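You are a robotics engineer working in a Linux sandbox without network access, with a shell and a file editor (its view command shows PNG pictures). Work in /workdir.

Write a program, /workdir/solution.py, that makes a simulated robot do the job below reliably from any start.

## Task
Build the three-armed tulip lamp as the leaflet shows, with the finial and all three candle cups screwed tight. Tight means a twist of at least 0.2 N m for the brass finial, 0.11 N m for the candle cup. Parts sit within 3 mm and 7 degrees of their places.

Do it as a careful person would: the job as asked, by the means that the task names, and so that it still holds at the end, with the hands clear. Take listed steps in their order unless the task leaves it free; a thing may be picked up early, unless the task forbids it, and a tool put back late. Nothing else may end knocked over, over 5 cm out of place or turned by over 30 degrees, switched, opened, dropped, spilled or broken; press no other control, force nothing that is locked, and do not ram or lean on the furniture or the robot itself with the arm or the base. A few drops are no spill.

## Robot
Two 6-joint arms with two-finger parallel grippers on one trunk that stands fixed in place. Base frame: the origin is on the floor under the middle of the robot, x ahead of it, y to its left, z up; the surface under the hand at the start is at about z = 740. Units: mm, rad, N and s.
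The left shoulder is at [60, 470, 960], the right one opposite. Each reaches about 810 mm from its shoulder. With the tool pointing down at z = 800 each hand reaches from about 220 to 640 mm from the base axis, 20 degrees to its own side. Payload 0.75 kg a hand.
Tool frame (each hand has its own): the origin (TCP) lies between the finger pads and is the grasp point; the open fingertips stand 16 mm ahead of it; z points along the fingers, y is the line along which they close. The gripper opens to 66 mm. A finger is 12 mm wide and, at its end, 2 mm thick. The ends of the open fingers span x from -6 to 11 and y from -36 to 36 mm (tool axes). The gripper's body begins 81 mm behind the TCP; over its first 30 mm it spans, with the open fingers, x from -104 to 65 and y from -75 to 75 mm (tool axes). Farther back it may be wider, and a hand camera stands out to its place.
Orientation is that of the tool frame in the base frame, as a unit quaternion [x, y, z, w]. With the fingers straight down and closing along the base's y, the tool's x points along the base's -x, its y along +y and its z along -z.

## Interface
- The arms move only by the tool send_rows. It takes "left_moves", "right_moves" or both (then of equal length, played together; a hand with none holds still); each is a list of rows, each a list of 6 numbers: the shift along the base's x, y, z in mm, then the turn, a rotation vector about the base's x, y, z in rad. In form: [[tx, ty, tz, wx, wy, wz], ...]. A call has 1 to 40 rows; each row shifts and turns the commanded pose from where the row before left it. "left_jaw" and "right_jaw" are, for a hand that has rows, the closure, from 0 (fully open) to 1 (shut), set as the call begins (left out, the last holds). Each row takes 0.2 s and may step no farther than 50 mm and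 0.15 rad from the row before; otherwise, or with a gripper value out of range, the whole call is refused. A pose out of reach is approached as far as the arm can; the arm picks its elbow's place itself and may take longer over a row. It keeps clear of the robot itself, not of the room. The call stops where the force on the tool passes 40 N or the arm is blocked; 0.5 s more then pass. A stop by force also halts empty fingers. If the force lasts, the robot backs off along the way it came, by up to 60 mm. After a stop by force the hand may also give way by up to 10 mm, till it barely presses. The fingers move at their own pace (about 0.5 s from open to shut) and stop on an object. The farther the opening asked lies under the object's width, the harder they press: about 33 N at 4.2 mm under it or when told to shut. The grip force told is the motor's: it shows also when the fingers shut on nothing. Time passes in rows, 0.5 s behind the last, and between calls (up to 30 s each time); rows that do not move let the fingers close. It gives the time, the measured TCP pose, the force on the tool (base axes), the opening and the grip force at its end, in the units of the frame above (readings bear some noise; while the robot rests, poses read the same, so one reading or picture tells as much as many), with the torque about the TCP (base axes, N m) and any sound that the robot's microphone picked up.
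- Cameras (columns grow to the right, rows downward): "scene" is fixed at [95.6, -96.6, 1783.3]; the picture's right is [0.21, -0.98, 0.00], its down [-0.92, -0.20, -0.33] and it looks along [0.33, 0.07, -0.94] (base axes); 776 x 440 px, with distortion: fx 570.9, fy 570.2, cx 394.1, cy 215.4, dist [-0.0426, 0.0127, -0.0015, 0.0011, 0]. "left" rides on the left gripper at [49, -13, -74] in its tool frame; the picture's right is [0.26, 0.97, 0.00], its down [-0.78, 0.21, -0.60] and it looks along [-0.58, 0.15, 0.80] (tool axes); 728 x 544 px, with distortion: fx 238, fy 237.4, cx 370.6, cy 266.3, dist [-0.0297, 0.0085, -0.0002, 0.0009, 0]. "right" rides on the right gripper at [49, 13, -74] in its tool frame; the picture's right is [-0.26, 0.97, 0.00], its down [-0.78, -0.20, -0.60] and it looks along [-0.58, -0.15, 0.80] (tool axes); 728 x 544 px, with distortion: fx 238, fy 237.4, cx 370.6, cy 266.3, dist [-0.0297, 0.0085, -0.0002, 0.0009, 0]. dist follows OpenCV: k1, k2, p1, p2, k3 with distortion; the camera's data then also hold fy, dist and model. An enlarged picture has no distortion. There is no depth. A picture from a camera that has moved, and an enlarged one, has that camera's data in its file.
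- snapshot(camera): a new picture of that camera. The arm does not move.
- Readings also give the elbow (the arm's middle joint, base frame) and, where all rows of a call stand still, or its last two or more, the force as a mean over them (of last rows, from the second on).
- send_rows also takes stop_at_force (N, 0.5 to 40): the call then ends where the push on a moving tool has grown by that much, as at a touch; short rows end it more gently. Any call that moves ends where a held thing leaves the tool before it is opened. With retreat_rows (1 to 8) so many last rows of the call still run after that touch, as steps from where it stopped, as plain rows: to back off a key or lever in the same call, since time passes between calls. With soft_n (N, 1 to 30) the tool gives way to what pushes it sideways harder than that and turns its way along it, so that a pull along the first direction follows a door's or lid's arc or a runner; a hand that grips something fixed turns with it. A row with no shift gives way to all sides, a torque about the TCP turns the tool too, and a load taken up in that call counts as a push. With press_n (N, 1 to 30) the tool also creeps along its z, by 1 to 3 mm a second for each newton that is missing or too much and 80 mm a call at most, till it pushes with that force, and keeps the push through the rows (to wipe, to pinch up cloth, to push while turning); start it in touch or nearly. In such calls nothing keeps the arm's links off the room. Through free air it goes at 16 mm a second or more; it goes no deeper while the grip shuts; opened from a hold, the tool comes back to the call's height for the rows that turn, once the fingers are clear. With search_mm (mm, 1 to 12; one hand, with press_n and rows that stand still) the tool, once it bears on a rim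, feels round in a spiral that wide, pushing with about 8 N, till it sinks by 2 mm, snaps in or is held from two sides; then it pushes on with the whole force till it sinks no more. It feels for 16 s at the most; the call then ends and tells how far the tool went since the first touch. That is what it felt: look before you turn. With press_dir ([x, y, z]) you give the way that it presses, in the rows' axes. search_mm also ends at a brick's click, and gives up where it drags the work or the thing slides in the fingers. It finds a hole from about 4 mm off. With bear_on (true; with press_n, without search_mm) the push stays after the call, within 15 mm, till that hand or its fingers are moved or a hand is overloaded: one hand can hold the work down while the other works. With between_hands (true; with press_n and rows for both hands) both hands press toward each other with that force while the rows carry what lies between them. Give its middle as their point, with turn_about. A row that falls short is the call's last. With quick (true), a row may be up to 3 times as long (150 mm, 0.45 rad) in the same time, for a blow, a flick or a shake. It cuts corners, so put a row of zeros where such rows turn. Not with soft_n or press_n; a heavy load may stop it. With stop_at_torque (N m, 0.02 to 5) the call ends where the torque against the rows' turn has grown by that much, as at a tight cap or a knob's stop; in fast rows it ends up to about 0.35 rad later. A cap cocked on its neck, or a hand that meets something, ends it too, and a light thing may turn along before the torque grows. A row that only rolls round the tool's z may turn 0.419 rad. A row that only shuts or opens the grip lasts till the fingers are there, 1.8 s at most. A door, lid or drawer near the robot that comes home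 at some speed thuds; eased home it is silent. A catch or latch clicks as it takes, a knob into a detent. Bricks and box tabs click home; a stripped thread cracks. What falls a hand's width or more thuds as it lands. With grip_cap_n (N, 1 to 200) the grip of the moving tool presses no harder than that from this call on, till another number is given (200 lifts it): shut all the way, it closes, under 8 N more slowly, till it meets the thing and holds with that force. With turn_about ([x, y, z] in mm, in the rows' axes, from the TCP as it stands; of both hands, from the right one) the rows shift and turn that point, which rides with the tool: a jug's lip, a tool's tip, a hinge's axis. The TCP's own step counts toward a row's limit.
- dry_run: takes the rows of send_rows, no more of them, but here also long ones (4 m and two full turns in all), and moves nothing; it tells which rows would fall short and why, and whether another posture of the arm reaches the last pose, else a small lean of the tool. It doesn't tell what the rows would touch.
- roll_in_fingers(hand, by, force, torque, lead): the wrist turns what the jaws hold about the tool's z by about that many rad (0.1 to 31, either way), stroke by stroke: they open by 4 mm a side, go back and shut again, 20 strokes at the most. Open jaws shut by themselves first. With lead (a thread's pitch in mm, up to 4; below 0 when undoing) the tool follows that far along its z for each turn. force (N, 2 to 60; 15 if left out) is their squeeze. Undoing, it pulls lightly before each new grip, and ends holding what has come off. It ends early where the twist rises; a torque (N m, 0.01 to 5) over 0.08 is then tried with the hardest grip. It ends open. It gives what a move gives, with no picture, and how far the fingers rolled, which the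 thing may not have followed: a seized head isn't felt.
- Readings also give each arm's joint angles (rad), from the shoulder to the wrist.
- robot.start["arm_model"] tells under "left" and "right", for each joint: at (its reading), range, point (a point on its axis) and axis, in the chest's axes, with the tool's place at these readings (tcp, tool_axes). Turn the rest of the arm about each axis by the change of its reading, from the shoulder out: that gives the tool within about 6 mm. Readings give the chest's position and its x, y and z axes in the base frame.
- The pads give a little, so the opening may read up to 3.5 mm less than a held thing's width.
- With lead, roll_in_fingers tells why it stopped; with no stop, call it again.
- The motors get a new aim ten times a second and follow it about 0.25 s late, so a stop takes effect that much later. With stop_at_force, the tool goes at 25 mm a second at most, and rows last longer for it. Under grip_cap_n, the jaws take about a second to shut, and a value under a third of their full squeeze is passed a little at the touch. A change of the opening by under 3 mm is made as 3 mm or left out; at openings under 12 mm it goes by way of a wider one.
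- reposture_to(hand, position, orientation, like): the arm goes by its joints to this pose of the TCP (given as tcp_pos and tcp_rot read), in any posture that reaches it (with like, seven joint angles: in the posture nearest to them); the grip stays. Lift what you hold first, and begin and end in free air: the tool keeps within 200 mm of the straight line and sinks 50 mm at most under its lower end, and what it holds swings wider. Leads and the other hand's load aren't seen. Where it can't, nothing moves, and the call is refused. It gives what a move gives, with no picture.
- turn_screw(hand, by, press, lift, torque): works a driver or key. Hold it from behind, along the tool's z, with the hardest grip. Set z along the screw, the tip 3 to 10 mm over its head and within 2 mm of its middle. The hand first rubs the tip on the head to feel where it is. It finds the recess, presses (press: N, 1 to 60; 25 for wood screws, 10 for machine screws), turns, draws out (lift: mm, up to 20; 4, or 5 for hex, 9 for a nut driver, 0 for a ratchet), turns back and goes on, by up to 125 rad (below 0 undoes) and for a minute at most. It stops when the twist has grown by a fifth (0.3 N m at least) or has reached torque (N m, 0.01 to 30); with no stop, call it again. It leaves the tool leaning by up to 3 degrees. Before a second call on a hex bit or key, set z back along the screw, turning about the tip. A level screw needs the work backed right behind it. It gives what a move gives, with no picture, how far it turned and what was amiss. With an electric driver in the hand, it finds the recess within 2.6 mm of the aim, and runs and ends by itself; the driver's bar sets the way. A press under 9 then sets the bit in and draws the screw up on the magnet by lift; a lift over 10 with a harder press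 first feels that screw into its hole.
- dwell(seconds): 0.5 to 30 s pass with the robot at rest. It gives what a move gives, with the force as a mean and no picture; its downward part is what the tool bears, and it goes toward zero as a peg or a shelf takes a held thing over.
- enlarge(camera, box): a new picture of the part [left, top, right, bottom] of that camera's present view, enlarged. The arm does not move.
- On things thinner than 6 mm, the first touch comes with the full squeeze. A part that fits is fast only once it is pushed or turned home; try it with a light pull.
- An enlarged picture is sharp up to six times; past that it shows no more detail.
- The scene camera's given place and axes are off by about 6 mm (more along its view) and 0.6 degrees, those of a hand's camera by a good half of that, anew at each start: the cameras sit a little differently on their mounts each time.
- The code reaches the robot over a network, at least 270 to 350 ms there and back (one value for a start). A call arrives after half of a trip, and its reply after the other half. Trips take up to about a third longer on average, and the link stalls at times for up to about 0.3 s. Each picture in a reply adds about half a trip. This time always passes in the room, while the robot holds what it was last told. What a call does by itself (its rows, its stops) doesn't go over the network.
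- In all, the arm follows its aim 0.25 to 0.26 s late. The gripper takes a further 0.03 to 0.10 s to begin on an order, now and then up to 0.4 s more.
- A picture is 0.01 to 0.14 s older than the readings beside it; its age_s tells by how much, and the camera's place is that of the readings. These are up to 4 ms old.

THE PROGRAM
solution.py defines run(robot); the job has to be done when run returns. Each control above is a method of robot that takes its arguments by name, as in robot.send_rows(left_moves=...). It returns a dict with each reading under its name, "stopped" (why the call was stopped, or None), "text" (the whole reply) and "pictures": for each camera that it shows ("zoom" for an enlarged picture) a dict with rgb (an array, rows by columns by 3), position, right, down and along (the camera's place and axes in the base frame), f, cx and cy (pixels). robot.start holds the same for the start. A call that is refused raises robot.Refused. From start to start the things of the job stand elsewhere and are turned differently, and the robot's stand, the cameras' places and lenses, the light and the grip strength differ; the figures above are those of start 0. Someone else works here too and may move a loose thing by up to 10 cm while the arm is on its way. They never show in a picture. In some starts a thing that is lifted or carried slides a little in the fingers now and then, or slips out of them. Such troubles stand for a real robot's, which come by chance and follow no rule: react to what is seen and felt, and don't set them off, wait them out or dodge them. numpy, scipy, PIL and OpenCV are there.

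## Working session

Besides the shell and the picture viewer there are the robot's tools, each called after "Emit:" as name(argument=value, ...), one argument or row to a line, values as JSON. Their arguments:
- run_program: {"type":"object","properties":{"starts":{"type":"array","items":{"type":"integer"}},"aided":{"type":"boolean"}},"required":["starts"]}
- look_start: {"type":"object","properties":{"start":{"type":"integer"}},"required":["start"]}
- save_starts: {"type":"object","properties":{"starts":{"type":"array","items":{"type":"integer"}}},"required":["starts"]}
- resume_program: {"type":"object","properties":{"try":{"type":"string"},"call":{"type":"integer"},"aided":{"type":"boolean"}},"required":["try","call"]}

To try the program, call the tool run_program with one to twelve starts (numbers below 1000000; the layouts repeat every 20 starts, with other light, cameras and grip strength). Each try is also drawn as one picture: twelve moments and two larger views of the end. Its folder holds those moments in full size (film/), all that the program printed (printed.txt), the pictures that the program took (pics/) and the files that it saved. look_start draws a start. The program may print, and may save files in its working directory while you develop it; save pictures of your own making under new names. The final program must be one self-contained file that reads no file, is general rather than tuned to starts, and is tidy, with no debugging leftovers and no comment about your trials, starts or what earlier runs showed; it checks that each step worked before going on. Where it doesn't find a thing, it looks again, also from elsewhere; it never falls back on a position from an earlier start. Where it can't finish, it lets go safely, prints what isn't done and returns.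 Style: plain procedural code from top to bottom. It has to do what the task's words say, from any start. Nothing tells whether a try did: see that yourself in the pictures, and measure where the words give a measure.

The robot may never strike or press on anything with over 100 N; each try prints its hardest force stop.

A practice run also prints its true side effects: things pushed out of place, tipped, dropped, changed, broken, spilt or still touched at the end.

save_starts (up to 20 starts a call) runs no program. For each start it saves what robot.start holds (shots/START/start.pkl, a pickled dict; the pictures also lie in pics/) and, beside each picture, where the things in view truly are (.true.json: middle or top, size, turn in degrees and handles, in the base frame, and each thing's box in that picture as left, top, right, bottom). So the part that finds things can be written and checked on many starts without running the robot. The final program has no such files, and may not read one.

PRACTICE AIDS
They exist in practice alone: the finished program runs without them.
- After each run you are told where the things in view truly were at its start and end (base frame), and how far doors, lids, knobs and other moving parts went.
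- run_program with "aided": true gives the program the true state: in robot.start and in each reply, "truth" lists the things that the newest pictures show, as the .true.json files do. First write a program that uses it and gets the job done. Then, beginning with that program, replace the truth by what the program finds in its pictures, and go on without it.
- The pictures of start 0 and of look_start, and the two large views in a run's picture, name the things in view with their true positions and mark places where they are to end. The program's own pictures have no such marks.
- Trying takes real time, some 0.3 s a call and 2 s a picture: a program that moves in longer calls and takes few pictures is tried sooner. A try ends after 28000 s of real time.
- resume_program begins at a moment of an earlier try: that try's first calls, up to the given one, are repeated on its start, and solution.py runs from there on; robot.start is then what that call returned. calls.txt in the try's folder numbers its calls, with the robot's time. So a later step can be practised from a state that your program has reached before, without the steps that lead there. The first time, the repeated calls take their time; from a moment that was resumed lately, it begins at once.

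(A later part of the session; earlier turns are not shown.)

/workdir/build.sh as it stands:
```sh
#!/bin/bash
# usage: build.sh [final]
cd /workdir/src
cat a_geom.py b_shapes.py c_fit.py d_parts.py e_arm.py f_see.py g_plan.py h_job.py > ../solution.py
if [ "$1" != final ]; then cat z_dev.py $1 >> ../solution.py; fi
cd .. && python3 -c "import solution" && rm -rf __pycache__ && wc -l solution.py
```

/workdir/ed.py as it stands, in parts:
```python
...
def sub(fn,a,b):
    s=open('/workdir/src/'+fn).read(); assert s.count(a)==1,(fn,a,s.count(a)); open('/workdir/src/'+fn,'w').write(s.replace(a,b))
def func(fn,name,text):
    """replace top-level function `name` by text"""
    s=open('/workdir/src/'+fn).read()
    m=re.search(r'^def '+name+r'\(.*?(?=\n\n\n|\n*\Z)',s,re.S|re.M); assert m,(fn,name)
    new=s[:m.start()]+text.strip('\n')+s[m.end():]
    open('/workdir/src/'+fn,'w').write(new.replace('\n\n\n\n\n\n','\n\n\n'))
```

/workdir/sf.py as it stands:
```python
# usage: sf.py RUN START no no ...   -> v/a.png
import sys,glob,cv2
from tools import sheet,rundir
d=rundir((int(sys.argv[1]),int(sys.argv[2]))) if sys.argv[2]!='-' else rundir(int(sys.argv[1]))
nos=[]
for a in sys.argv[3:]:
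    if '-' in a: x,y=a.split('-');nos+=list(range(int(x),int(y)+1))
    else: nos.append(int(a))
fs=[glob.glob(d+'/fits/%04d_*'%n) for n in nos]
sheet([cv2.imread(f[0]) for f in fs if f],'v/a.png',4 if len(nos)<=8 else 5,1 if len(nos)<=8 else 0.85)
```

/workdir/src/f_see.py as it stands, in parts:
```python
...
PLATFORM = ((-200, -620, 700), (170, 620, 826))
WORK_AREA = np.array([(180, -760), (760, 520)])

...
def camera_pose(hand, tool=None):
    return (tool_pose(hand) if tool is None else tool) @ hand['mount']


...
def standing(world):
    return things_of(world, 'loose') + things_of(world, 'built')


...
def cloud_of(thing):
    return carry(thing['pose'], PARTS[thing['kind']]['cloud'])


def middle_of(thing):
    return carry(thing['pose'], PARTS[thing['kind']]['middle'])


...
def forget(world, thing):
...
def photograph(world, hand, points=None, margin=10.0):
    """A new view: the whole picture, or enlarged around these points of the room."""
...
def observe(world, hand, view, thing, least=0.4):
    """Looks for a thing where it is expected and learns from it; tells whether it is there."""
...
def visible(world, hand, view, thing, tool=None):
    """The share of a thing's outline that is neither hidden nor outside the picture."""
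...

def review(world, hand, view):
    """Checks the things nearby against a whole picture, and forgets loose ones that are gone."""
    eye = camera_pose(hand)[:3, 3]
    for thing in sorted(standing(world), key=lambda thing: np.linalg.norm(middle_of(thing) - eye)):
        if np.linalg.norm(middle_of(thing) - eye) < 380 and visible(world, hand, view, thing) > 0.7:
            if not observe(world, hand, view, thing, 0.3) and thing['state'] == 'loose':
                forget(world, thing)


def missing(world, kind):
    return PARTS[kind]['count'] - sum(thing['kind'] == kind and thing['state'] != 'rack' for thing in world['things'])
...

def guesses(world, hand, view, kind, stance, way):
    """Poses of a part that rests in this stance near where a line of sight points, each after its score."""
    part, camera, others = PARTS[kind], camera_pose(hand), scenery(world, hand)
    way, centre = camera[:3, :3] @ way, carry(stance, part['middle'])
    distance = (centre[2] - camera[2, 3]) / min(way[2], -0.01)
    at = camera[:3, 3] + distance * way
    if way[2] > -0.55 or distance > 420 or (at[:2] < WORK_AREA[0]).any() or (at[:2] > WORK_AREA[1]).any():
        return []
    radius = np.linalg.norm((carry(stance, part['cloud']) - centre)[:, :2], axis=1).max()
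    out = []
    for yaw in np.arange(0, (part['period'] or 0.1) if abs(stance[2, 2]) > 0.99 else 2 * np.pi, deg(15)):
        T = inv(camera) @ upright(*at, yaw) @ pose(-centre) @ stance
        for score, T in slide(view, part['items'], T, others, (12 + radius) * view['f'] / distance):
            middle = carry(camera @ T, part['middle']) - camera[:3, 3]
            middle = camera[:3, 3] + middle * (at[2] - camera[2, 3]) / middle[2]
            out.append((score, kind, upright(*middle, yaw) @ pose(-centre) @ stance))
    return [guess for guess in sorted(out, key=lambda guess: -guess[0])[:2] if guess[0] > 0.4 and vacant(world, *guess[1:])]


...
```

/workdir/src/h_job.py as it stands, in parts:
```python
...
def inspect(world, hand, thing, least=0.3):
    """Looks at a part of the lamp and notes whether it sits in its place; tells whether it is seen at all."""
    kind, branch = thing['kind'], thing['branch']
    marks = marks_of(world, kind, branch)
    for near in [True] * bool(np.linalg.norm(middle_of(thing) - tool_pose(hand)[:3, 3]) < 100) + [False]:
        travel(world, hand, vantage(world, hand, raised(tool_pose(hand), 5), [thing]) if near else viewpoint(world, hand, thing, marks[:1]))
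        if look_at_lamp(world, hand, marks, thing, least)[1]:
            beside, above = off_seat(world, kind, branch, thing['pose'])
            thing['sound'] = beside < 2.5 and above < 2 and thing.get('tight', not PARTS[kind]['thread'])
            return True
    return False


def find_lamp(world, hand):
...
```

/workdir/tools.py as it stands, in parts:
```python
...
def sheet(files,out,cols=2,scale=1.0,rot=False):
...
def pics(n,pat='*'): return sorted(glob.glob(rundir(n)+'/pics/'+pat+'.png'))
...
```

```bash
cd /workdir; grep -E "SHIFT|TROUB|FOUND|PUT|REACHED|BUILT" runs/035_start37/dev.txt | cut -c1-150; cp -r src src_v6; ./build.sh
```

```text
[630 1519s] FOUND arm (256 19 752) lean 99 axis (-0.79 0.59 -0.16)
[636 1544s] BUILT arm 1 True True (0.19 0.06 0.03)(2 4 -1)
[638 1553s] BUILT arm 2 True True (0.25 0.03 0.10)(1 3 -1)
[642 1561s] FOUND arm (255 17 753) lean 101 axis (-0.78 0.60 -0.18)
[646 1577s] SHIFT drag right 24.0 (-0.0 -0.0 -1.0 266.4 55.2 761.1) [-22.5         38.97114317   0.        ]
[671 1640s] FOUND arm (234 53 749) lean 98 axis (-0.82 0.56 -0.14)
[674 1657s] SHIFT drag right 24.0 (-0.0 0.0 -1.0 253.4 56.2 758.0) [-5.20944533 29.54423259  0.        ]
[704 1738s] FOUND arm (227 84 747) lean 83 axis (-0.82 0.56 0.12)
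[752 1858s] FOUND arm (329 318 747) lean 83 axis (0.50 0.86 0.12)
[752 1858s] PUT arm (329 318 747) lean 83
[761 1874s] FOUND candle (177 264 749) lean 91 axis (-0.02 -1.00 -0.01)
[793 1944s] REACHED arm 0 0.6 True (0.32 -0.47 -0.20)(1 5 1)
[801 1956s] BUILT arm 0 True True (0.12 0.04 0.01)(1 4 -12)
[808 1973s] BUILT arm 1 True True (0.26 0.09 0.05)(1 4 -1)
[810 1979s] BUILT arm 2 True True (0.19 0.05 0.12)(0 4 0)
[813 1987s] BUILT arm 0 True True (0.17 0.07 0.05)(1 5 -8)
2322 solution.py
```

```bash
cd /workdir; grep -E "candle" runs/035_start37/dev.txt | grep -v TRUTH | cut -c1-130 | awk -F'[][ ]' '$2>700' | head -40
```

```text
[718 1778s]    fit#93 718 candle confirm z1.0 sh0.15 n20 su0.4 (-0.31 5.25 -1.95)(51 12 0)
[718 1778s]    fit#94 718 candle confirm z1.0 sh0.39 n233 su4.9 (19.00 -35.09 -68.19)(334 212 -1)
[718 1778s]    fit#95 718 candle confirm z1.0 sh0.15 n113 su1.9 (13.33 10.17 2.61)(-121 172 2)
[718 1778s]    fit#96 718 candle confirm z1.0 sh0.10 n65 su0.8 (-6.90 1.65 -2.14)(-88 -13 0)
[760 1874s]    fit#117 760 candle confirm z1.0 sh0.05 n22 su0.6 (-4.26 -12.39 -1.63)(29 2 -0)
[760 1874s]    fit#118 760 candle confirm z1.0 sh0.58 n117 su3.9 (42.23 -67.64 -57.40)(-258 17 1)
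[760 1874s]    fit#119 760 candle confirm z1.0 sh0.63 n158 su4.5 (42.60 -46.67 -83.42)(-11 3 -0)
[761 1874s]    fit#120 761 candle confirm z2.4 sh0.31 n54 su0.3 (0.06 5.04 -2.32)(-19 1 0)
[761 1874s]    fit#121 761 candle confirm z2.4 sh0.33 n56 su0.3 (0.29 4.76 -3.83)(-14 6 -0)
[761 1874s]    fit#122 761 candle confirm z2.4 sh0.70 n77 su0.6 (-3.30 4.05 -1.31)(-13 -9 0)
[761 1874s]    fit#123 761 candle confirm z2.4 sh0.37 n142 su0.1 (-0.02 0.54 -2.14)(-7 -2 0)
[761 1874s] FOUND candle (177 264 749) lean 91 axis (-0.02 -1.00 -0.01)
[818 2001s] candle loose (529.8 240.9 782.6) z 745.4 yaw 0 lean 0.3
[818 2001s] candle loose (528.0 120.7 782.6) z 745.4 yaw 0 lean 0.1
[818 2001s] candle loose (177.8 264.0 749.3) z 749.6 yaw -91 lean 90.5
```

```bash
cd /workdir; grep -E "candle|SITE" runs/030_start37/dev.txt | grep -v TRUTH | cut -c1-130 | awk -F'[][ ]' '$2<640' | grep -vE "review.*sh0\.[5-9]" | tail -32; grep missing runs/030_start37/printed.txt
```

```text
[57 132s]    fit#121 57 candle confirm z1.0 sh0.46 n233 su3.1 (75.48 -22.39 -69.72)(-49 -66 -1)
[58 132s]    fit#122 58 candle confirm z4.9 sh0.09 n217 su1.1 (-14.59 -1.05 1.38)(21 -3 -0)
[58 132s]    fit#123 58 candle confirm z1.0 sh0.70 n132 su5.1 (-92.86 -60.31 9.06)(22 -9 -3)
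[59 132s]    fit#124 59 candle confirm z4.9 sh0.08 n180 su0.9 (-2.38 2.25 -3.34)(-17 -10 -0)
[59 132s]    fit#125 59 candle confirm z1.0 sh0.72 n85 su4.1 (-77.82 -53.11 16.95)(26 -2 -2)
[60 132s]    fit#126 60 candle confirm z4.9 sh0.10 n185 su0.9 (0.82 6.32 0.48)(-16 -14 0)
[60 132s]    fit#127 60 candle confirm z1.0 sh0.79 n187 su4.5 (-65.30 -52.11 0.59)(-20 -81 -4)
[61 132s]    fit#128 61 candle confirm z4.9 sh0.11 n242 su2.6 (43.19 -28.48 0.37)(-6 10 -1)
[61 132s]    fit#129 61 candle confirm z1.0 sh0.40 n248 su6.2 (99.70 -114.56 -127.83)(-139 67 -6)
[62 132s]    fit#130 62 candle confirm z4.9 sh0.11 n210 su0.8 (0.97 8.04 -1.11)(17 -2 1)
[62 132s]    fit#131 62 candle confirm z1.0 sh0.33 n108 su2.1 (75.85 45.94 -91.61)(2 2 1)
[63 132s]    fit#132 63 candle confirm z4.9 sh0.11 n179 su0.5 (0.65 -0.38 -4.14)(5 -3 -0)
[63 132s]    fit#133 63 candle confirm z1.0 sh0.79 n188 su4.9 (-66.57 60.66 1.28)(-21 -83 0)
[64 132s]    fit#134 64 candle confirm z4.9 sh0.08 n180 su1.1 (2.48 2.02 -2.43)(24 -11 0)
[64 132s]    fit#135 64 candle confirm z1.0 sh0.39 n99 su4.6 (32.44 -34.08 -110.97)(-81 46 -3)
[65 132s]    fit#136 65 candle confirm z4.9 sh0.09 n241 su2.7 (-53.81 23.33 2.40)(-3 -1 -1)
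[65 132s]    fit#137 65 candle confirm z1.0 sh0.37 n245 su3.7 (-46.21 11.95 7.87)(-136 39 -1)
[66 132s]    fit#138 66 candle confirm z4.9 sh0.09 n190 su0.7 (-5.10 6.70 4.62)(-10 4 0)
[66 132s]    fit#139 66 candle confirm z1.0 sh0.28 n107 su0.6 (3.51 -0.79 -10.18)(17 2 -0)
[66 132s]    fit#140 66 candle confirm z1.0 sh0.79 n188 su4.2 (-65.08 -39.49 -0.17)(-19 -80 -3)
[67 132s]    fit#141 67 candle confirm z4.9 sh0.10 n182 su0.3 (-5.85 -1.22 0.51)(3 1 -0)
[67 132s]    fit#142 67 candle confirm z1.0 sh0.79 n191 su3.9 (-62.00 26.01 -0.60)(-19 -79 -1)
[68 132s]    fit#143 68 candle confirm z4.9 sh0.09 n185 su0.6 (-5.96 2.35 1.02)(-13 5 -0)
[68 132s]    fit#144 68 candle confirm z1.0 sh0.81 n86 su2.9 (-3.98 58.79 3.08)(-7 3 2)
[69 132s]    fit#145 69 candle confirm z4.9 sh0.83 n160 su0.3 (-3.07 0.30 -0.56)(7 2 -0)
[99 234s] candle loose (526.9 185.4 782.0) z 744.8 yaw 0 lean 0.4
[99 234s] candle loose (528.4 245.7 782.3) z 745.1 yaw 0 lean 0.3
[99 234s] candle loose (526.9 125.7 782.3) z 745.1 yaw 0 lean 0.2
[99 234s] SITE (265.00 -35.00 0.26) leaflet ['(584 -3 596 651)']
[426 920s]    fit#376 426 candle review z1.0 sh0.40 n177 su0.5 (-1.04 0.27 0.45)(6 16 0)
[454 967s]    fit#389 454 candle review z1.0 sh0.44 n177 su0.9 (0.13 -0.25 -0.45)(2 25 -0)
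[521 1296s]    fit#585 521 candle review z1.0 sh0.49 n174 su0.4 (-3.10 0.96 1.81)(8 7 -0)
missing {} t 233.8 calls 99 cpu 89
missing {'arm': 1} t 3415.5 calls 1015 cpu 1113
```

```bash
cd /workdir; grep -E "candle" runs/035_start37/dev.txt | grep -v TRUTH | cut -c1-130 | awk -F'[][ ]' '$2<=718' | head -12; python3 sf.py 35 37 $(grep -E "candle review" runs/035_start37/dev.txt | head -8 | sed 's/.*fit#\([0-9]*\).*/\1/') 122
```

```text
[679 1674s]    fit#60 679 candle review z1.0 sh0.45 n159 su0.6 (0.32 0.12 -0.19)(-2 23 -0)
[679 1674s]    fit#61 679 candle review z1.0 sh0.30 n161 su0.7 (-3.00 -2.12 0.93)(-19 13 -0)
[679 1674s]    fit#62 679 candle confirm z1.0 sh0.12 n5 su0.1 (0.10 -1.12 -0.01)(-0 -0 -0)
[679 1674s]    fit#63 679 candle confirm z1.0 sh0.17 n58 su0.8 (2.06 6.50 -2.22)(111 74 -1)
[679 1674s]    fit#64 679 candle confirm z1.0 sh0.67 n5 su0.7 (0.47 4.48 -0.06)(117 -44 -0)
[679 1674s]    fit#65 679 candle confirm z1.0 sh0.43 n3 su0.1 (0.08 2.10 -0.21)(3 -0 -0)
[679 1674s]    fit#66 679 candle confirm z1.0 sh0.07 n69 su0.4 (-0.16 4.26 1.46)(-49 49 0)
[679 1674s]    fit#67 679 candle confirm z1.0 sh0.25 n17 su0.2 (0.01 1.16 -4.26)(20 -6 -0)
[679 1674s]    fit#68 679 candle confirm z1.0 sh0.09 n79 su0.4 (0.30 5.26 -4.04)(32 38 -0)
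[679 1674s]    fit#69 679 candle confirm z1.0 sh0.06 n57 su0.5 (-0.79 8.16 1.81)(15 -20 0)
[679 1674s]    fit#70 679 candle confirm z1.0 sh0.06 n32 su0.2 (-0.09 1.57 1.33)(27 -8 -0)
[679 1674s]    fit#71 679 candle confirm z1.0 sh0.47 n3 su0.6 (-0.13 -11.00 -3.40)(31 -2 -0)
```

```bash
cd /workdir; cat > e_tmp.py <<'EOF'
from ed import *
func('f_see.py', 'review', '''
def review(world, hand, view):
    """Checks the things nearby against a whole picture, and forgets loose ones that an enlarged one doesn't show either."""
    eye = camera_pose(hand)[:3, 3]
    for thing in sorted(standing(world), key=lambda thing: np.linalg.norm(middle_of(thing) - eye)):
        if np.linalg.norm(middle_of(thing) - eye) < 380 and visible(world, hand, view, thing) > 0.7:
            if not observe(world, hand, view, thing, 0.3) and thing['state'] == 'loose':
                if not observe(world, hand, photograph(world, hand, cloud_of(thing), 20), thing, 0.33):
                    forget(world, thing)
''')
sub('f_see.py', "    if way[2] > -0.55 or distance > 420 or (at[:2] < WORK_AREA[0]).any() or (at[:2] > WORK_AREA[1]).any():\n", "    if way[2] > -0.55 or distance > 420 or not on_table(at):\n")
sub('f_see.py', "def guesses(", "def on_table(point):\n    return (point[:2] > WORK_AREA[0]).all() and (point[:2] < WORK_AREA[1]).all()\n\n\ndef guesses(")
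sub('f_see.py', "WORK_AREA = np.array([(180, -760), (760, 520)])", "WORK_AREA = np.array([(184, -760), (760, 520)])")
sub('f_see.py', "                return False\n    return True\n", "                return False\n    return on_table(middle)\n")
EOF
python3 e_tmp.py; ./build.sh; sed -n '/^def take_stock/,/^def place_foot/p' src/h_job.py | head -20
```

```text
2327 solution.py
def take_stock(world):
    """Calibrates the hands' cameras, finds all parts and the leaflet, and chooses the lamp's site."""
    for side in ('left', 'right'):
        hand, views = take_turn(world, side), []
        for k in (1, 0):
            go_to_lookout(world, hand, k)
            views.append(photograph(world, hand))
        find_mount(hand, views)
        survey(world, side, [kind for kind in PARTS if PARTS[kind]['side'] == side], 5)
        for k in (6, 0, 4, 7):
            if not world['leaflet']:
                go_to_lookout(world, hand, k)
                world['leaflet'] = find_leaflet(photograph(world, hand), camera_pose(hand))
    find_all(world)
    if missing(world, 'foot') or not racks(world):
        raise Trouble('the foot or the racks are not found')
    across = [middle_of(thing)[1] for thing in world['things']]
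    world['span'], world['site'] = (min(across), max(across) + 10), choose_site(world)
```

Emit:
run_program(
  starts=[40,41,42,43,44,45,46,47,48,49],
  aided=false,
)

```text
start 40: the program ran to its end; ended at 2739 s after 1343 calls; force stops 0; side effects: none; picture: runs/036_start40/film.png
truly, at the start (base frame, mm): lamp foot middle [390.0, -103.0, 806.0], turned -58.0 degrees; turquoise bead middle [220.0, -253.0, 754.0], turned -97.0 degrees; lamp hub middle [286.0, -383.0, 756.0], turned -64.0 degrees; lamp arm middle [260.0, 165.0, 782.0], turned -90.0 degrees; drip pan middle [450.0, 63.0, 746.0], turned -98.0 degrees; short candle middle [530.0, 240.0, 780.0], turned -90.0 degrees; tulip shade middle [609.0, -256.0, 790.0], turned -112.0 degrees; lamp arm middle [315.0, 165.0, 782.0], turned -90.0 degrees; drip pan middle [434.0, 165.0, 746.0], turned -91.0 degrees; short candle middle [530.0, 180.0, 780.0], turned -90.0 degrees; tulip shade middle [484.0, -261.0, 790.0], turned -59.0 degrees; lamp arm middle [370.0, 165.0, 782.0], turned -90.0 degrees; drip pan middle [437.0, 309.0, 746.0], turned -114.0 degrees; short candle middle [530.0, 120.0, 780.0], turned -90.0 degrees; tulip shade middle [496.0, -455.0, 790.0], turned -88.0 degrees; brass finial middle [266.0, -463.0, 764.0], turned -77.0 degrees
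truly, at the end (base frame, mm): lamp foot middle [271.0, -31.0, 806.0], turned -48.0 degrees; turquoise bead middle [271.0, -32.0, 814.0], turned 97.0 degrees; lamp hub middle [277.0, -30.0, 844.0], turned -75.0 degrees; lamp arm middle [256.0, -88.0, 854.0], turned -105.0 degrees; drip pan middle [246.0, -123.0, 874.0], turned -132.0 degrees; short candle middle [204.0, 37.0, 922.0], turned -119.0 degrees; tulip shade middle [204.0, 38.0, 937.0], turned -51.0 degrees; lamp arm middle [329.0, -16.0, 854.0], turned 15.0 degrees; drip pan middle [363.0, -7.0, 874.0], turned -87.0 degrees; tulip shade middle [365.0, -7.0, 937.0], turned 94.0 degrees; lamp arm middle [230.0, 11.0, 854.0], turned 135.0 degrees; drip pan middle [205.0, 37.0, 874.0], turned -157.0 degrees; short candle middle [245.0, -124.0, 922.0], turned -153.0 degrees; tulip shade middle [246.0, -124.0, 937.0], turned -17.0 degrees; brass finial middle [271.0, -31.0, 884.0], turned 94.0 degrees; candle cup middle [364.0, -7.0, 890.0], turned 51.0 degrees
missing {} t 140.0 calls 63 cpu 45
the pan is no longer where it was; looking again
missing {} t 2738.7 calls 1343 cpu 231
The lamp is built.

start 41: the program ran to its end; ended at 2731 s after 1334 calls; force stops 0; side effects: none; picture: runs/036_start41/film.png
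truly, at the start (base frame, mm): lamp foot middle [412.0, -101.0, 806.0], turned -108.0 degrees; turquoise bead middle [232.0, -290.0, 754.0], turned -123.0 degrees; lamp hub middle [266.0, -444.0, 756.0], turned -103.0 degrees; lamp arm middle [260.0, 115.0, 782.0], turned -90.0 degrees; drip pan middle [550.0, 7.0, 746.0], turned -88.0 degrees; short candle middle [530.0, 190.0, 780.0], turned -90.0 degrees; tulip shade middle [395.0, -268.0, 790.0], turned -59.0 degrees; lamp arm middle [315.0, 115.0, 782.0], turned -90.0 degrees; drip pan middle [469.0, 116.0, 746.0], turned -64.0 degrees; short candle middle [530.0, 130.0, 780.0], turned -90.0 degrees; tulip shade middle [639.0, -406.0, 790.0], turned -52.0 degrees; lamp arm middle [370.0, 115.0, 782.0], turned -90.0 degrees; drip pan middle [433.0, 254.0, 746.0], turned -118.0 degrees; short candle middle [530.0, 70.0, 780.0], turned -90.0 degrees; tulip shade middle [475.0, -534.0, 790.0], turned -79.0 degrees; brass finial middle [306.0, -558.0, 764.0], turned -114.0 degrees
truly, at the end (base frame, mm): lamp foot middle [260.0, -29.0, 806.0], turned -99.0 degrees; turquoise bead middle [260.0, -29.0, 814.0], turned 131.0 degrees; lamp hub middle [257.0, -25.0, 844.0], turned 40.0 degrees; lamp arm middle [240.0, -84.0, 854.0], turned -110.0 degrees; drip pan middle [355.0, -13.0, 874.0], turned -80.0 degrees; short candle middle [199.0, 45.0, 922.0], turned -95.0 degrees; tulip shade middle [355.0, -12.0, 937.0], turned -51.0 degrees; lamp arm middle [319.0, -19.0, 854.0], turned 10.0 degrees; drip pan middle [227.0, -118.0, 874.0], turned -160.0 degrees; short candle middle [356.0, -13.0, 922.0], turned -93.0 degrees; tulip shade middle [198.0, 46.0, 937.0], turned 13.0 degrees; lamp arm middle [222.0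, 17.0, 854.0], turned 130.0 degrees; drip pan middle [200.0, 44.0, 874.0], turned -21.0 degrees; short candle middle [227.0, -120.0, 922.0], turned -178.0 degrees; tulip shade middle [227.0, -119.0, 937.0], turned -9.0 degrees; brass finial middle [260.0, -29.0, 884.0], turned 102.0 degrees
missing {} t 136.2 calls 58 cpu 33
missing {} t 2730.9 calls 1334 cpu 201
The lamp is built.

start 42: the program ran to its end; ended at 3164 s after 1558 calls; force stops 0; side effects: none; picture: runs/036_start42/film.png
truly, at the start (base frame, mm): lamp foot middle [405.0, -134.0, 806.0], turned -118.0 degrees; turquoise bead middle [230.0, -205.0, 754.0], turned -97.0 degrees; lamp hub middle [309.0, -391.0, 756.0], turned -101.0 degrees; lamp arm middle [260.0, 165.0, 782.0], turned -90.0 degrees; drip pan middle [364.0, 25.0, 746.0], turned -56.0 degrees; short candle middle [530.0, 240.0, 780.0], turned -90.0 degrees; tulip shade middle [552.0, -152.0, 790.0], turned -81.0 degrees; lamp arm middle [315.0, 165.0, 782.0], turned -90.0 degrees; drip pan middle [439.0, 166.0, 746.0], turned -97.0 degrees; short candle middle [530.0, 180.0, 780.0], turned -90.0 degrees; tulip shade middle [584.0, -309.0, 790.0], turned -71.0 degrees; lamp arm middle [370.0, 165.0, 782.0], turned -90.0 degrees; drip pan middle [361.0, 293.0, 746.0], turned -73.0 degrees; short candle middle [530.0, 120.0, 780.0], turned -90.0 degrees; tulip shade middle [463.0, -369.0, 790.0], turned -96.0 degrees; brass finial middle [284.0, -497.0, 764.0], turned -59.0 degrees
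truly, at the end (base frame, mm): lamp foot middle [270.0, -42.0, 806.0], turned -114.0 degrees; turquoise bead middle [270.0, -41.0, 814.0], turned -178.0 degrees; lamp hub middle [268.0, -46.0, 844.0], turned 160.0 degrees; lamp arm middle [250.0, -97.0, 854.0], turned -110.0 degrees; drip pan middle [209.0, 32.0, 874.0], turned -16.0 degrees; short candle middle [208.0, 33.0, 922.0], turned -35.0 degrees; tulip shade middle [366.0, -25.0, 937.0], turned -55.0 degrees; lamp arm middle [328.0, -31.0, 854.0], turned 10.0 degrees; drip pan middle [237.0, -130.0, 874.0], turned -179.0 degrees; short candle middle [365.0, -25.0, 922.0], turned -94.0 degrees; tulip shade middle [237.0, -132.0, 937.0], turned -32.0 degrees; lamp arm middle [232.0, 4.0, 854.0], turned 130.0 degrees; drip pan middle [364.0, -25.0, 874.0], turned -109.0 degrees; short candle middle [237.0, -132.0, 922.0], turned -170.0 degrees; tulip shade middle [209.0, 33.0, 937.0], turned -10.0 degrees; brass finial middle [270.0, -42.0, 884.0], turned 112.0 degrees
missing {} t 187.9 calls 98 cpu 58
no bead is found; looking again
the fingers have not closed on the pan; looking again
no candle is found; looking again
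missing {} t 3164.1 calls 1558 cpu 327
The lamp is built.

start 43: the program ran to its end; ended at 2885 s after 1458 calls; force stops 0; side effects: none; picture: runs/036_start43/film.png
truly, at the start (base frame, mm): lamp foot middle [381.0, -58.0, 806.0], turned -75.0 degrees; turquoise bead middle [233.0, -209.0, 754.0], turned -115.0 degrees; lamp hub middle [260.0, -403.0, 756.0], turned -77.0 degrees; lamp arm middle [210.0, 165.0, 782.0], turned -90.0 degrees; drip pan middle [413.0, 111.0, 746.0], turned -85.0 degrees; short candle middle [480.0, 240.0, 780.0], turned -90.0 degrees; tulip shade middle [524.0, -257.0, 790.0], turned -114.0 degrees; lamp arm middle [265.0, 165.0, 782.0], turned -90.0 degrees; drip pan middle [414.0, 196.0, 746.0], turned -97.0 degrees; short candle middle [480.0, 180.0, 780.0], turned -90.0 degrees; tulip shade middle [557.0, -366.0, 790.0], turned -60.0 degrees; lamp arm middle [320.0, 165.0, 782.0], turned -90.0 degrees; drip pan middle [356.0, 311.0, 746.0], turned -97.0 degrees; short candle middle [480.0, 120.0, 780.0], turned -90.0 degrees; tulip shade middle [441.0, -461.0, 790.0], turned -90.0 degrees; brass finial middle [211.0, -473.0, 764.0], turned -98.0 degrees
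truly, at the end (base frame, mm): lamp foot middle [269.0, -34.0, 806.0], turned -88.0 degrees; turquoise bead middle [269.0, -33.0, 814.0], turned 168.0 degrees; lamp hub middle [275.0, -32.0, 844.0], turned -77.0 degrees; lamp arm middle [228.0, 10.0, 854.0], turned 133.0 degrees; drip pan middle [242.0, -125.0, 874.0], turned -162.0 degrees; short candle middle [203.0, 37.0, 922.0], turned 12.0 degrees; tulip shade middle [363.0, -11.0, 937.0], turned -71.0 degrees; lamp arm middle [252.0, -90.0, 854.0], turned -107.0 degrees; drip pan middle [362.0, -12.0, 874.0], turned -130.0 degrees; short candle middle [363.0, -11.0, 922.0], turned 177.0 degrees; tulip shade middle [203.0, 38.0, 937.0], turned -2.0 degrees; lamp arm middle [327.0, -20.0, 854.0], turned 13.0 degrees; drip pan middle [203.0, 36.0, 874.0], turned -172.0 degrees; short candle middle [241.0, -126.0, 922.0], turned -169.0 degrees; tulip shade middle [241.0, -126.0, 937.0], turned -33.0 degrees; brass finial middle [269.0, -34.0, 884.0], turned 103.0 degrees
missing {} t 192.2 calls 89 cpu 85
missing {} t 2885.0 calls 1458 cpu 261
The lamp is built.

start 44: the program ran to its end; ended at 2858 s after 1367 calls; force stops 0; side effects: none; picture: runs/036_start44/film.png
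truly, at the start (base frame, mm): lamp foot middle [393.0, -78.0, 806.0], turned -67.0 degrees; turquoise bead middle [235.0, -187.0, 754.0], turned -51.0 degrees; lamp hub middle [288.0, -400.0, 756.0], turned -88.0 degrees; lamp arm middle [260.0, 165.0, 782.0], turned -90.0 degrees; drip pan middle [329.0, 63.0, 746.0], turned -119.0 degrees; short candle middle [530.0, 240.0, 780.0], turned -90.0 degrees; tulip shade middle [538.0, -231.0, 790.0], turned -101.0 degrees; lamp arm middle [315.0, 165.0, 782.0], turned -90.0 degrees; drip pan middle [448.0, 87.0, 746.0], turned -116.0 degrees; short candle middle [530.0, 180.0, 780.0], turned -90.0 degrees; tulip shade middle [493.0, -323.0, 790.0], turned -95.0 degrees; lamp arm middle [370.0, 165.0, 782.0], turned -90.0 degrees; drip pan middle [344.0, 304.0, 746.0], turned -81.0 degrees; short candle middle [530.0, 120.0, 780.0], turned -90.0 degrees; tulip shade middle [627.0, -404.0, 790.0], turned -105.0 degrees; brass finial middle [260.0, -513.0, 764.0], turned -82.0 degrees
truly, at the end (base frame, mm): lamp foot middle [270.0, -35.0, 806.0], turned -71.0 degrees; turquoise bead middle [270.0, -34.0, 814.0], turned -161.0 degrees; lamp hub middle [276.0, -34.0, 844.0], turned -79.0 degrees; lamp arm middle [250.0, -90.0, 854.0], turned -110.0 degrees; drip pan middle [208.0, 38.0, 874.0], turned 71.0 degrees; short candle middle [207.0, 38.0, 922.0], turned -124.0 degrees; tulip shade middle [365.0, -16.0, 937.0], turned -76.0 degrees; lamp arm middle [328.0, -24.0, 854.0], turned 11.0 degrees; drip pan middle [238.0, -124.0, 874.0], turned 179.0 degrees; short candle middle [365.0, -17.0, 922.0], turned -139.0 degrees; tulip shade middle [207.0, 39.0, 937.0], turned -37.0 degrees; lamp arm middle [232.0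, 11.0, 854.0], turned 131.0 degrees; drip pan middle [363.0, -18.0, 874.0], turned 100.0 degrees; short candle middle [237.0, -126.0, 922.0], turned -155.0 degrees; tulip shade middle [238.0, -126.0, 937.0], turned 87.0 degrees; brass finial middle [270.0, -35.0, 884.0], turned -178.0 degrees
missing {} t 130.0 calls 52 cpu 36
missing {} t 2858.2 calls 1367 cpu 217
The lamp is built.

start 45: the program ran to its end; ended at 2904 s after 1364 calls; force stops 0; side effects: none; picture: runs/036_start45/film.png
truly, at the start (base frame, mm): lamp foot middle [450.0, -155.0, 806.0], turned -101.0 degrees; turquoise bead middle [239.0, -290.0, 754.0], turned -66.0 degrees; lamp hub middle [285.0, -448.0, 756.0], turned -98.0 degrees; lamp arm middle [260.0, 115.0, 782.0], turned -90.0 degrees; drip pan middle [465.0, 16.0, 746.0], turned -115.0 degrees; short candle middle [530.0, 190.0, 780.0], turned -90.0 degrees; tulip shade middle [544.0, -288.0, 790.0], turned -85.0 degrees; lamp arm middle [315.0, 115.0, 782.0], turned -90.0 degrees; drip pan middle [467.0, 140.0, 746.0], turned -103.0 degrees; short candle middle [530.0, 130.0, 780.0], turned -90.0 degrees; tulip shade middle [468.0, -379.0, 790.0], turned -103.0 degrees; lamp arm middle [370.0, 115.0, 782.0], turned -90.0 degrees; drip pan middle [473.0, 259.0, 746.0], turned -92.0 degrees; short candle middle [530.0, 70.0, 780.0], turned -90.0 degrees; tulip shade middle [595.0, -418.0, 790.0], turned -105.0 degrees; brass finial middle [361.0, -584.0, 764.0], turned -63.0 degrees
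truly, at the end (base frame, mm): lamp foot middle [272.0, -36.0, 806.0], turned -92.0 degrees; turquoise bead middle [272.0, -36.0, 814.0], turned -132.0 degrees; lamp hub middle [277.0, -36.0, 844.0], turned -91.0 degrees; lamp arm middle [241.0, -87.0, 854.0], turned -120.0 degrees; drip pan middle [223.0, -118.0, 874.0], turned -152.0 degrees; short candle middle [224.0, 48.0, 922.0], turned -134.0 degrees; tulip shade middle [224.0, 49.0, 937.0], turned -33.0 degrees; lamp arm middle [331.0, -37.0, 854.0], turned -1.0 degrees; drip pan middle [367.0, -37.0, 874.0], turned -148.0 degrees; tulip shade middle [367.0, -37.0, 937.0], turned -54.0 degrees; lamp arm middle [242.0, 16.0, 854.0], turned 119.0 degrees; drip pan middle [224.0, 47.0, 874.0], turned -76.0 degrees; short candle middle [222.0, -119.0, 922.0], turned -165.0 degrees; tulip shade middle [222.0, -119.0, 937.0], turned -51.0 degrees; brass finial middle [272.0, -36.0, 884.0], turned 139.0 degrees; candle cup middle [224.0, 48.0, 890.0], turned -157.0 degrees
missing {} t 195.9 calls 79 cpu 70
the cup is no longer where it was; looking again
missing {} t 2903.8 calls 1364 cpu 260
The lamp is built.

start 46: the program ran to its end; ended at 3255 s after 1544 calls; force stops 0; side effects: none; picture: runs/036_start46/film.png
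truly, at the start (base frame, mm): lamp foot middle [405.0, -175.0, 806.0], turned -92.0 degrees; turquoise bead middle [272.0, -323.0, 754.0], turned -71.0 degrees; lamp hub middle [265.0, -487.0, 756.0], turned -107.0 degrees; lamp arm middle [210.0, 65.0, 782.0], turned -90.0 degrees; drip pan middle [366.0, -47.0, 746.0], turned -107.0 degrees; short candle middle [480.0, 140.0, 780.0], turned -90.0 degrees; tulip shade middle [520.0, -369.0, 790.0], turned -85.0 degrees; lamp arm middle [265.0, 65.0, 782.0], turned -90.0 degrees; drip pan middle [392.0, 77.0, 746.0], turned -96.0 degrees; short candle middle [480.0, 80.0, 780.0], turned -90.0 degrees; tulip shade middle [432.0, -442.0, 790.0], turned -103.0 degrees; lamp arm middle [320.0, 65.0, 782.0], turned -90.0 degrees; drip pan middle [325.0, 176.0, 746.0], turned -98.0 degrees; short candle middle [480.0, 20.0, 780.0], turned -90.0 degrees; tulip shade middle [578.0, -550.0, 790.0], turned -69.0 degrees; brass finial middle [260.0, -569.0, 764.0], turned -60.0 degrees
truly, at the end (base frame, mm): lamp foot middle [271.0, -71.0, 806.0], turned -84.0 degrees; turquoise bead middle [271.0, -71.0, 814.0], turned 7.0 degrees; lamp hub middle [276.0, -74.0, 844.0], turned -120.0 degrees; lamp arm middle [220.0, -100.0, 854.0], turned -150.0 degrees; drip pan middle [272.0, 24.0, 874.0], turned -124.0 degrees; short candle middle [271.0, 26.0, 922.0], turned -117.0 degrees; tulip shade middle [271.0, 26.0, 937.0], turned -25.0 degrees; lamp arm middle [322.0, -101.0, 854.0], turned -30.0 degrees; drip pan middle [354.0, -119.0, 874.0], turned -132.0 degrees; short candle middle [187.0, -118.0, 922.0], turned -108.0 degrees; tulip shade middle [354.0, -119.0, 937.0], turned -15.0 degrees; lamp arm middle [271.0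, -12.0, 854.0], turned 90.0 degrees; drip pan middle [188.0, -118.0, 874.0], turned -72.0 degrees; short candle middle [355.0, -119.0, 922.0], turned -150.0 degrees; tulip shade middle [187.0, -119.0, 937.0], turned 28.0 degrees; brass finial middle [271.0, -71.0, 884.0], turned -153.0 degrees
missing {} t 138.0 calls 56 cpu 34
the left hand can't reach [301. -80. 924.]; looking again
the arm is held so that it cannot be put in its place; looking again
the arm is no longer where it was; looking again
missing {} t 3255.2 calls 1544 cpu 265
The lamp is built.

start 47: the program ran to its end; ended at 2826 s after 1350 calls; force stops 0; side effects: none; picture: runs/036_start47/film.png
truly, at the start (base frame, mm): lamp foot middle [397.0, -104.0, 806.0], turned -119.0 degrees; turquoise bead middle [270.0, -321.0, 754.0], turned -111.0 degrees; lamp hub middle [260.0, -422.0, 756.0], turned -72.0 degrees; lamp arm middle [260.0, 115.0, 782.0], turned -90.0 degrees; drip pan middle [432.0, 47.0, 746.0], turned -105.0 degrees; short candle middle [530.0, 190.0, 780.0], turned -90.0 degrees; tulip shade middle [490.0, -296.0, 790.0], turned -126.0 degrees; lamp arm middle [315.0, 115.0, 782.0], turned -90.0 degrees; drip pan middle [452.0, 127.0, 746.0], turned -86.0 degrees; short candle middle [530.0, 130.0, 780.0], turned -90.0 degrees; tulip shade middle [486.0, -402.0, 790.0], turned -112.0 degrees; lamp arm middle [370.0, 115.0, 782.0], turned -90.0 degrees; drip pan middle [348.0, 242.0, 746.0], turned -59.0 degrees; short candle middle [530.0, 70.0, 780.0], turned -90.0 degrees; tulip shade middle [612.0, -487.0, 790.0], turned -98.0 degrees; brass finial middle [337.0, -476.0, 764.0], turned -99.0 degrees
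truly, at the end (base frame, mm): lamp foot middle [270.0, -39.0, 806.0], turned -103.0 degrees; turquoise bead middle [270.0, -39.0, 814.0], turned -3.0 degrees; lamp hub middle [276.0, -40.0, 844.0], turned -108.0 degrees; lamp arm middle [226.0, -78.0, 854.0], turned -138.0 degrees; drip pan middle [362.0, -68.0, 874.0], turned -94.0 degrees; short candle middle [251.0, 57.0, 922.0], turned -105.0 degrees; tulip shade middle [252.0, 57.0, 937.0], turned 54.0 degrees; lamp arm middle [327.0, -57.0, 854.0], turned -18.0 degrees; drip pan middle [199.0, -101.0, 874.0], turned 179.0 degrees; short candle middle [198.0, -103.0, 922.0], turned -110.0 degrees; tulip shade middle [362.0, -68.0, 937.0], turned -75.0 degrees; lamp arm middle [259.0, 20.0, 854.0], turned 102.0 degrees; drip pan middle [251.0, 55.0, 874.0], turned -48.0 degrees; short candle middle [363.0, -69.0, 922.0], turned -159.0 degrees; tulip shade middle [198.0, -102.0, 937.0], turned -30.0 degrees; brass finial middle [270.0, -39.0, 884.0], turned 103.0 degrees
missing {} t 135.4 calls 58 cpu 37
the hub is no longer where it was; looking again
missing {} t 2825.7 calls 1350 cpu 232
The lamp is built.

start 48: the program ran to its end; ended at 2871 s after 1395 calls; force stops 0; side effects: none; picture: runs/036_start48/film.png
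truly, at the start (base frame, mm): lamp foot middle [396.0, -91.0, 806.0], turned -89.0 degrees; turquoise bead middle [228.0, -167.0, 754.0], turned -64.0 degrees; lamp hub middle [251.0, -383.0, 756.0], turned -75.0 degrees; lamp arm middle [210.0, 165.0, 782.0], turned -90.0 degrees; drip pan middle [532.0, -15.0, 746.0], turned -91.0 degrees; short candle middle [480.0, 240.0, 780.0], turned -90.0 degrees; tulip shade middle [561.0, -222.0, 790.0], turned -82.0 degrees; lamp arm middle [265.0, 165.0, 782.0], turned -90.0 degrees; drip pan middle [400.0, 203.0, 746.0], turned -85.0 degrees; short candle middle [480.0, 180.0, 780.0], turned -90.0 degrees; tulip shade middle [511.0, -376.0, 790.0], turned -122.0 degrees; lamp arm middle [320.0, 165.0, 782.0], turned -90.0 degrees; drip pan middle [410.0, 299.0, 746.0], turned -72.0 degrees; short candle middle [480.0, 120.0, 780.0], turned -90.0 degrees; tulip shade middle [460.0, -480.0, 790.0], turned -72.0 degrees; brass finial middle [324.0, -541.0, 764.0], turned -61.0 degrees
truly, at the end (base frame, mm): lamp foot middle [261.0, -31.0, 806.0], turned -97.0 degrees; turquoise bead middle [261.0, -31.0, 814.0], turned -129.0 degrees; lamp hub middle [266.0, -31.0, 844.0], turned -84.0 degrees; lamp arm middle [226.0, 16.0, 854.0], turned 126.0 degrees; drip pan middle [221.0, -119.0, 874.0], turned -134.0 degrees; short candle middle [204.0, 46.0, 922.0], turned -128.0 degrees; tulip shade middle [356.0, -21.0, 937.0], turned -59.0 degrees; lamp arm middle [236.0, -86.0, 854.0], turned -114.0 degrees; drip pan middle [356.0, -23.0, 874.0], turned -120.0 degrees; short candle middle [356.0, -22.0, 922.0], turned 82.0 degrees; tulip shade middle [204.0, 47.0, 937.0], turned -56.0 degrees; lamp arm middle [320.0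, -26.0, 854.0], turned 6.0 degrees; drip pan middle [204.0, 45.0, 874.0], turned -146.0 degrees; short candle middle [221.0, -120.0, 922.0], turned -160.0 degrees; tulip shade middle [220.0, -120.0, 937.0], turned -24.0 degrees; brass finial middle [261.0, -31.0, 884.0], turned 166.0 degrees
missing {} t 178.7 calls 75 cpu 64
missing {} t 2870.9 calls 1395 cpu 241
The lamp is built.

start 49: the program ran to its end; ended at 2797 s after 1385 calls; force stops 0; side effects: none; picture: runs/036_start49/film.png
truly, at the start (base frame, mm): lamp foot middle [416.0, -79.0, 806.0], turned -87.0 degrees; turquoise bead middle [261.0, -274.0, 754.0], turned -58.0 degrees; lamp hub middle [227.0, -383.0, 756.0], turned -124.0 degrees; lamp arm middle [210.0, 165.0, 782.0], turned -90.0 degrees; drip pan middle [269.0, 45.0, 746.0], turned -113.0 degrees; short candle middle [480.0, 240.0, 780.0], turned -90.0 degrees; tulip shade middle [526.0, -273.0, 790.0], turned -118.0 degrees; lamp arm middle [265.0, 165.0, 782.0], turned -90.0 degrees; drip pan middle [420.0, 163.0, 746.0], turned -92.0 degrees; short candle middle [480.0, 180.0, 780.0], turned -90.0 degrees; tulip shade middle [423.0, -320.0, 790.0], turned -109.0 degrees; lamp arm middle [320.0, 165.0, 782.0], turned -90.0 degrees; drip pan middle [292.0, 314.0, 746.0], turned -84.0 degrees; short candle middle [480.0, 120.0, 780.0], turned -90.0 degrees; tulip shade middle [414.0, -496.0, 790.0], turned -97.0 degrees; brass finial middle [281.0, -461.0, 764.0], turned -105.0 degrees
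truly, at the end (base frame, mm): lamp foot middle [268.0, -33.0, 806.0], turned -94.0 degrees; turquoise bead middle [268.0, -33.0, 814.0], turned 45.0 degrees; lamp hub middle [273.0, -33.0, 844.0], turned -80.0 degrees; lamp arm middle [229.0, 11.0, 854.0], turned 130.0 degrees; drip pan middle [361.0, -17.0, 874.0], turned 34.0 degrees; short candle middle [205.0, 40.0, 922.0], turned -126.0 degrees; tulip shade middle [363.0, -15.0, 937.0], turned -79.0 degrees; lamp arm middle [248.0, -90.0, 854.0], turned -110.0 degrees; drip pan middle [235.0, -124.0, 874.0], turned 177.0 degrees; short candle middle [363.0, -16.0, 922.0], turned 85.0 degrees; tulip shade middle [204.0, 41.0, 937.0], turned -24.0 degrees; lamp arm middle [326.0, -23.0, 854.0], turned 10.0 degrees; drip pan middle [206.0, 39.0, 874.0], turned -135.0 degrees; short candle middle [235.0, -125.0, 922.0], turned -171.0 degrees; tulip shade middle [234.0, -125.0, 937.0], turned -44.0 degrees; brass finial middle [268.0, -33.0, 884.0], turned 124.0 degrees
missing {} t 134.1 calls 56 cpu 39
missing {} t 2796.7 calls 1385 cpu 223
The lamp is built.
```

```bash
cd /workdir; cp -r src src_v7; for s in 40 45; do echo == $s; grep -E "BUILT candle|REACHED candle|TROUBLE" runs/036_start$s/dev.txt | cut -c1-120; grep -E "candle built" runs/036_start$s/dev.txt | cut -c1-100; done; ls runs/036_start40
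```

```text
== 40
[581 1167s] TROUBLE the pan is no longer where it was
[1044 2127s] REACHED candle 2 -1.7 True (3.85 1.44 -1.45)(6 -10 520)
[1051 2136s] BUILT candle 2 True True (0.22 -0.02 0.36)(-2 6 520)
[1094 2223s] REACHED candle 0 -2.0 True (-2.97 0.16 -1.80)(-5 2 -3140)
[1100 2232s] BUILT candle 0 True True (-0.05 -0.04 0.06)(4 -2 -3140)
[1142 2313s] REACHED candle 1 -0.5 True (1.70 -0.21 -0.57)(-2 -3 2097)
[1149 2325s] BUILT candle 1 True True (0.10 0.14 0.05)(5 3 2097)
[1343 2739s] candle built (252.2 -131.8 925.7) z 888.5 yaw -59 lean 0.9
[1343 2739s] candle built (367.6 -11.1 925.2) z 888.1 yaw -13 lean 1.1
[1343 2739s] candle built (205.0 28.3 925.3) z 888.1 yaw -28 lean 0.7
== 45
[774 1633s] TROUBLE the cup is no longer where it was
[1063 2261s] REACHED candle 2 -2.7 True (-2.48 2.01 -2.74)(15 -5 2360)
[1070 2271s] BUILT candle 2 True True (-0.04 0.03 0.06)(-2 3 2360)
[1115 2364s] REACHED candle 0 -3.0 True (-3.29 2.32 -2.54)(-8 24 -3136)
[1121 2375s] BUILT candle 0 True True (-0.14 -0.00 0.19)(-2 -2 -3136)
[1168 2471s] REACHED candle 1 -3.6 True (0.09 -0.33 -3.28)(-3 -4 783)
[1175 2483s] BUILT candle 1 True True (0.06 0.04 -0.00)(4 -0 783)
[1364 2904s] candle built (224.9 -122.1 924.3) z 887.1 yaw -75 lean 1.0
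[1364 2904s] candle built (368.9 -38.7 924.6) z 887.4 yaw 0 lean 0.8
[1364 2904s] candle built (224.5 44.5 924.2) z 887.0 yaw -45 lean 0.8
calls.txt
dev.txt
film
film.png
fits
fits.pkl
log.pkl
pics
printed.txt
solution.py
state_0063_survey.pkl
state_0090_done_foot.pkl
state_0116_lifted_bead.pkl
state_0142_in_bead0.pkl
state_0148_done_bead0.pkl
state_0169_lifted_hub.pkl
state_0189_in_hub0.pkl
state_0195_done_hub0.pkl
state_0216_lifted_finial.pkl
state_0230_in_finial0.pkl
state_0346_done_finial0.pkl
state_0369_lifted_arm.pkl
state_0385_in_arm2.pkl
state_0392_done_arm2.pkl
state_0417_lifted_arm.pkl
state_0433_in_arm0.pkl
state_0439_done_arm0.pkl
state_0460_lifted_arm.pkl
state_0479_in_arm1.pkl
state_0486_done_arm1.pkl
state_0510_lifted_pan.pkl
state_0527_in_pan2.pkl
state_0534_done_pan2.pkl
state_0554_lifted_pan.pkl
state_0569_in_pan0.pkl
state_0575_done_pan0.pkl
state_0581_recover1.pkl
state_0617_lifted_pan.pkl
state_0632_in_pan1.pkl
state_0639_done_pan1.pkl
state_0661_lifted_cup.pkl
state_0686_in_cup0.pkl
state_0764_done_cup0.pkl
state_0789_lifted_cup.pkl
state_0804_in_cup1.pkl
state_0889_done_cup1.pkl
state_0910_lifted_cup.pkl
state_0925_in_cup2.pkl
state_1001_done_cup2.pkl
state_1024_lifted_candle.pkl
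state_1045_in_candle2.pkl
state_1052_done_candle2.pkl
state_1073_lifted_candle.pkl
state_1095_in_candle0.pkl
state_1101_done_candle0.pkl
state_1126_lifted_candle.pkl
state_1143_in_candle1.pkl
state_1150_done_candle1.pkl
state_1173_lifted_shade.pkl
state_1200_in_shade0.pkl
state_1206_done_shade0.pkl
state_1228_lifted_shade.pkl
state_1256_in_shade1.pkl
state_1263_done_shade1.pkl
state_1288_lifted_shade.pkl
state_1323_in_shade2.pkl
state_1340_done_shade2.pkl
```

View /workdir/runs/036_start40/film.png

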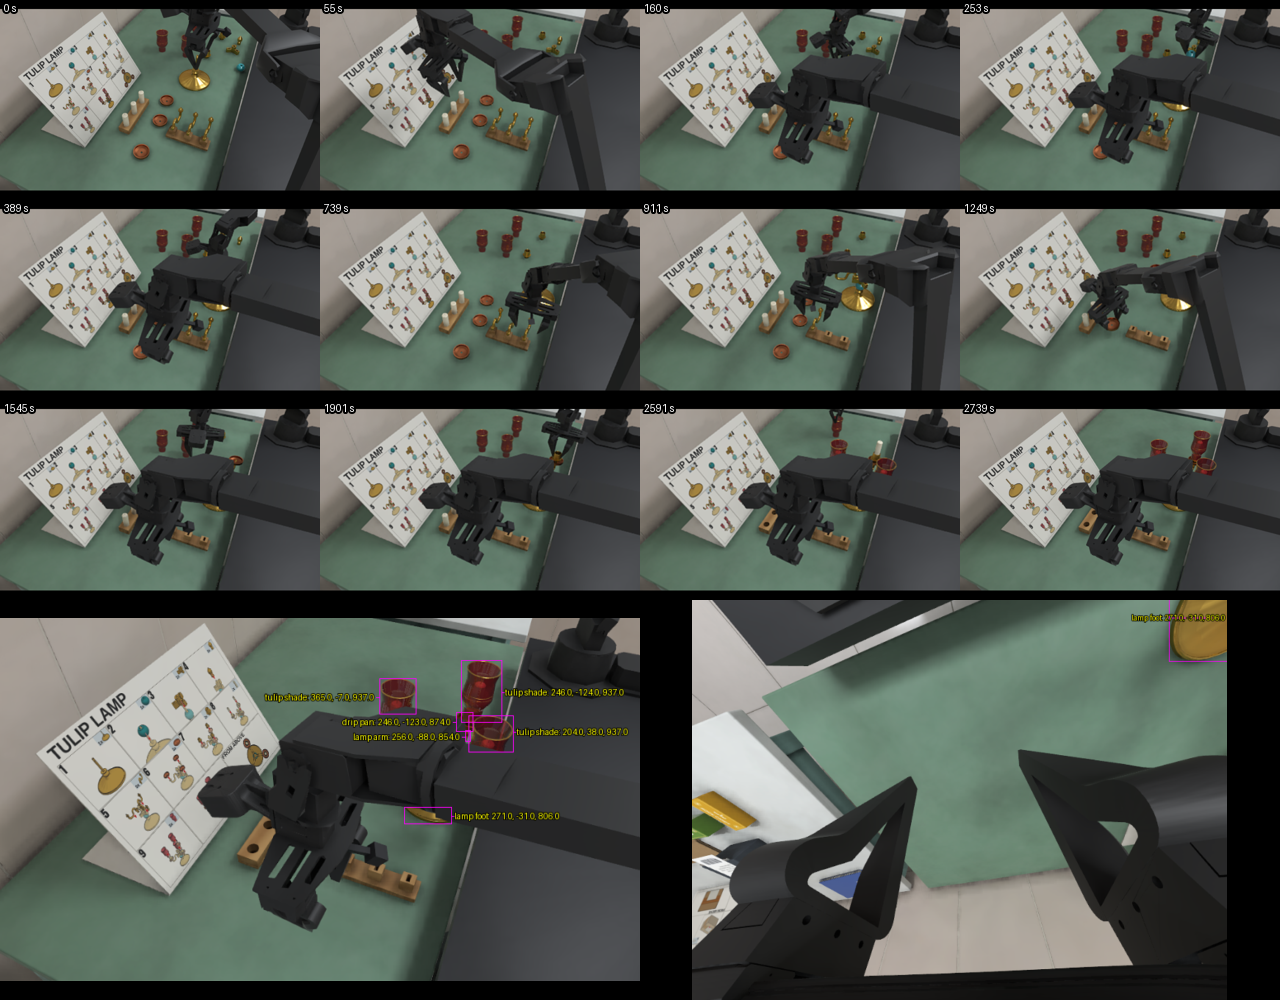

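```bash
cd /workdir; cat > endview.py <<'EOF'
from tools import *
import sys
run=int(sys.argv[1]); out=[]
for s in map(int,sys.argv[2:]):
    f=sorted([x for x in pics((run,s)) if not os.path.basename(x).startswith('000_')],key=lambda n:int(os.path.basename(n).split('_')[0]))
    whole=[x for x in f if 'zoom' not in x]
    im=cv2.imread(whole[-1])[::-1,::-1].copy(); cv2.putText(im,'%d %s'%(s,os.path.basename(whole[-1])),(5,25),0,0.9,(0,255,255),2); out.append(im)
sheet(out,'v/a.png',min(len(out),4 if len(out)>4 else 2),0.55 if len(out)>4 else 1.0)
EOF
python3 endview.py 36 40 45
```

```text
(no output)
```

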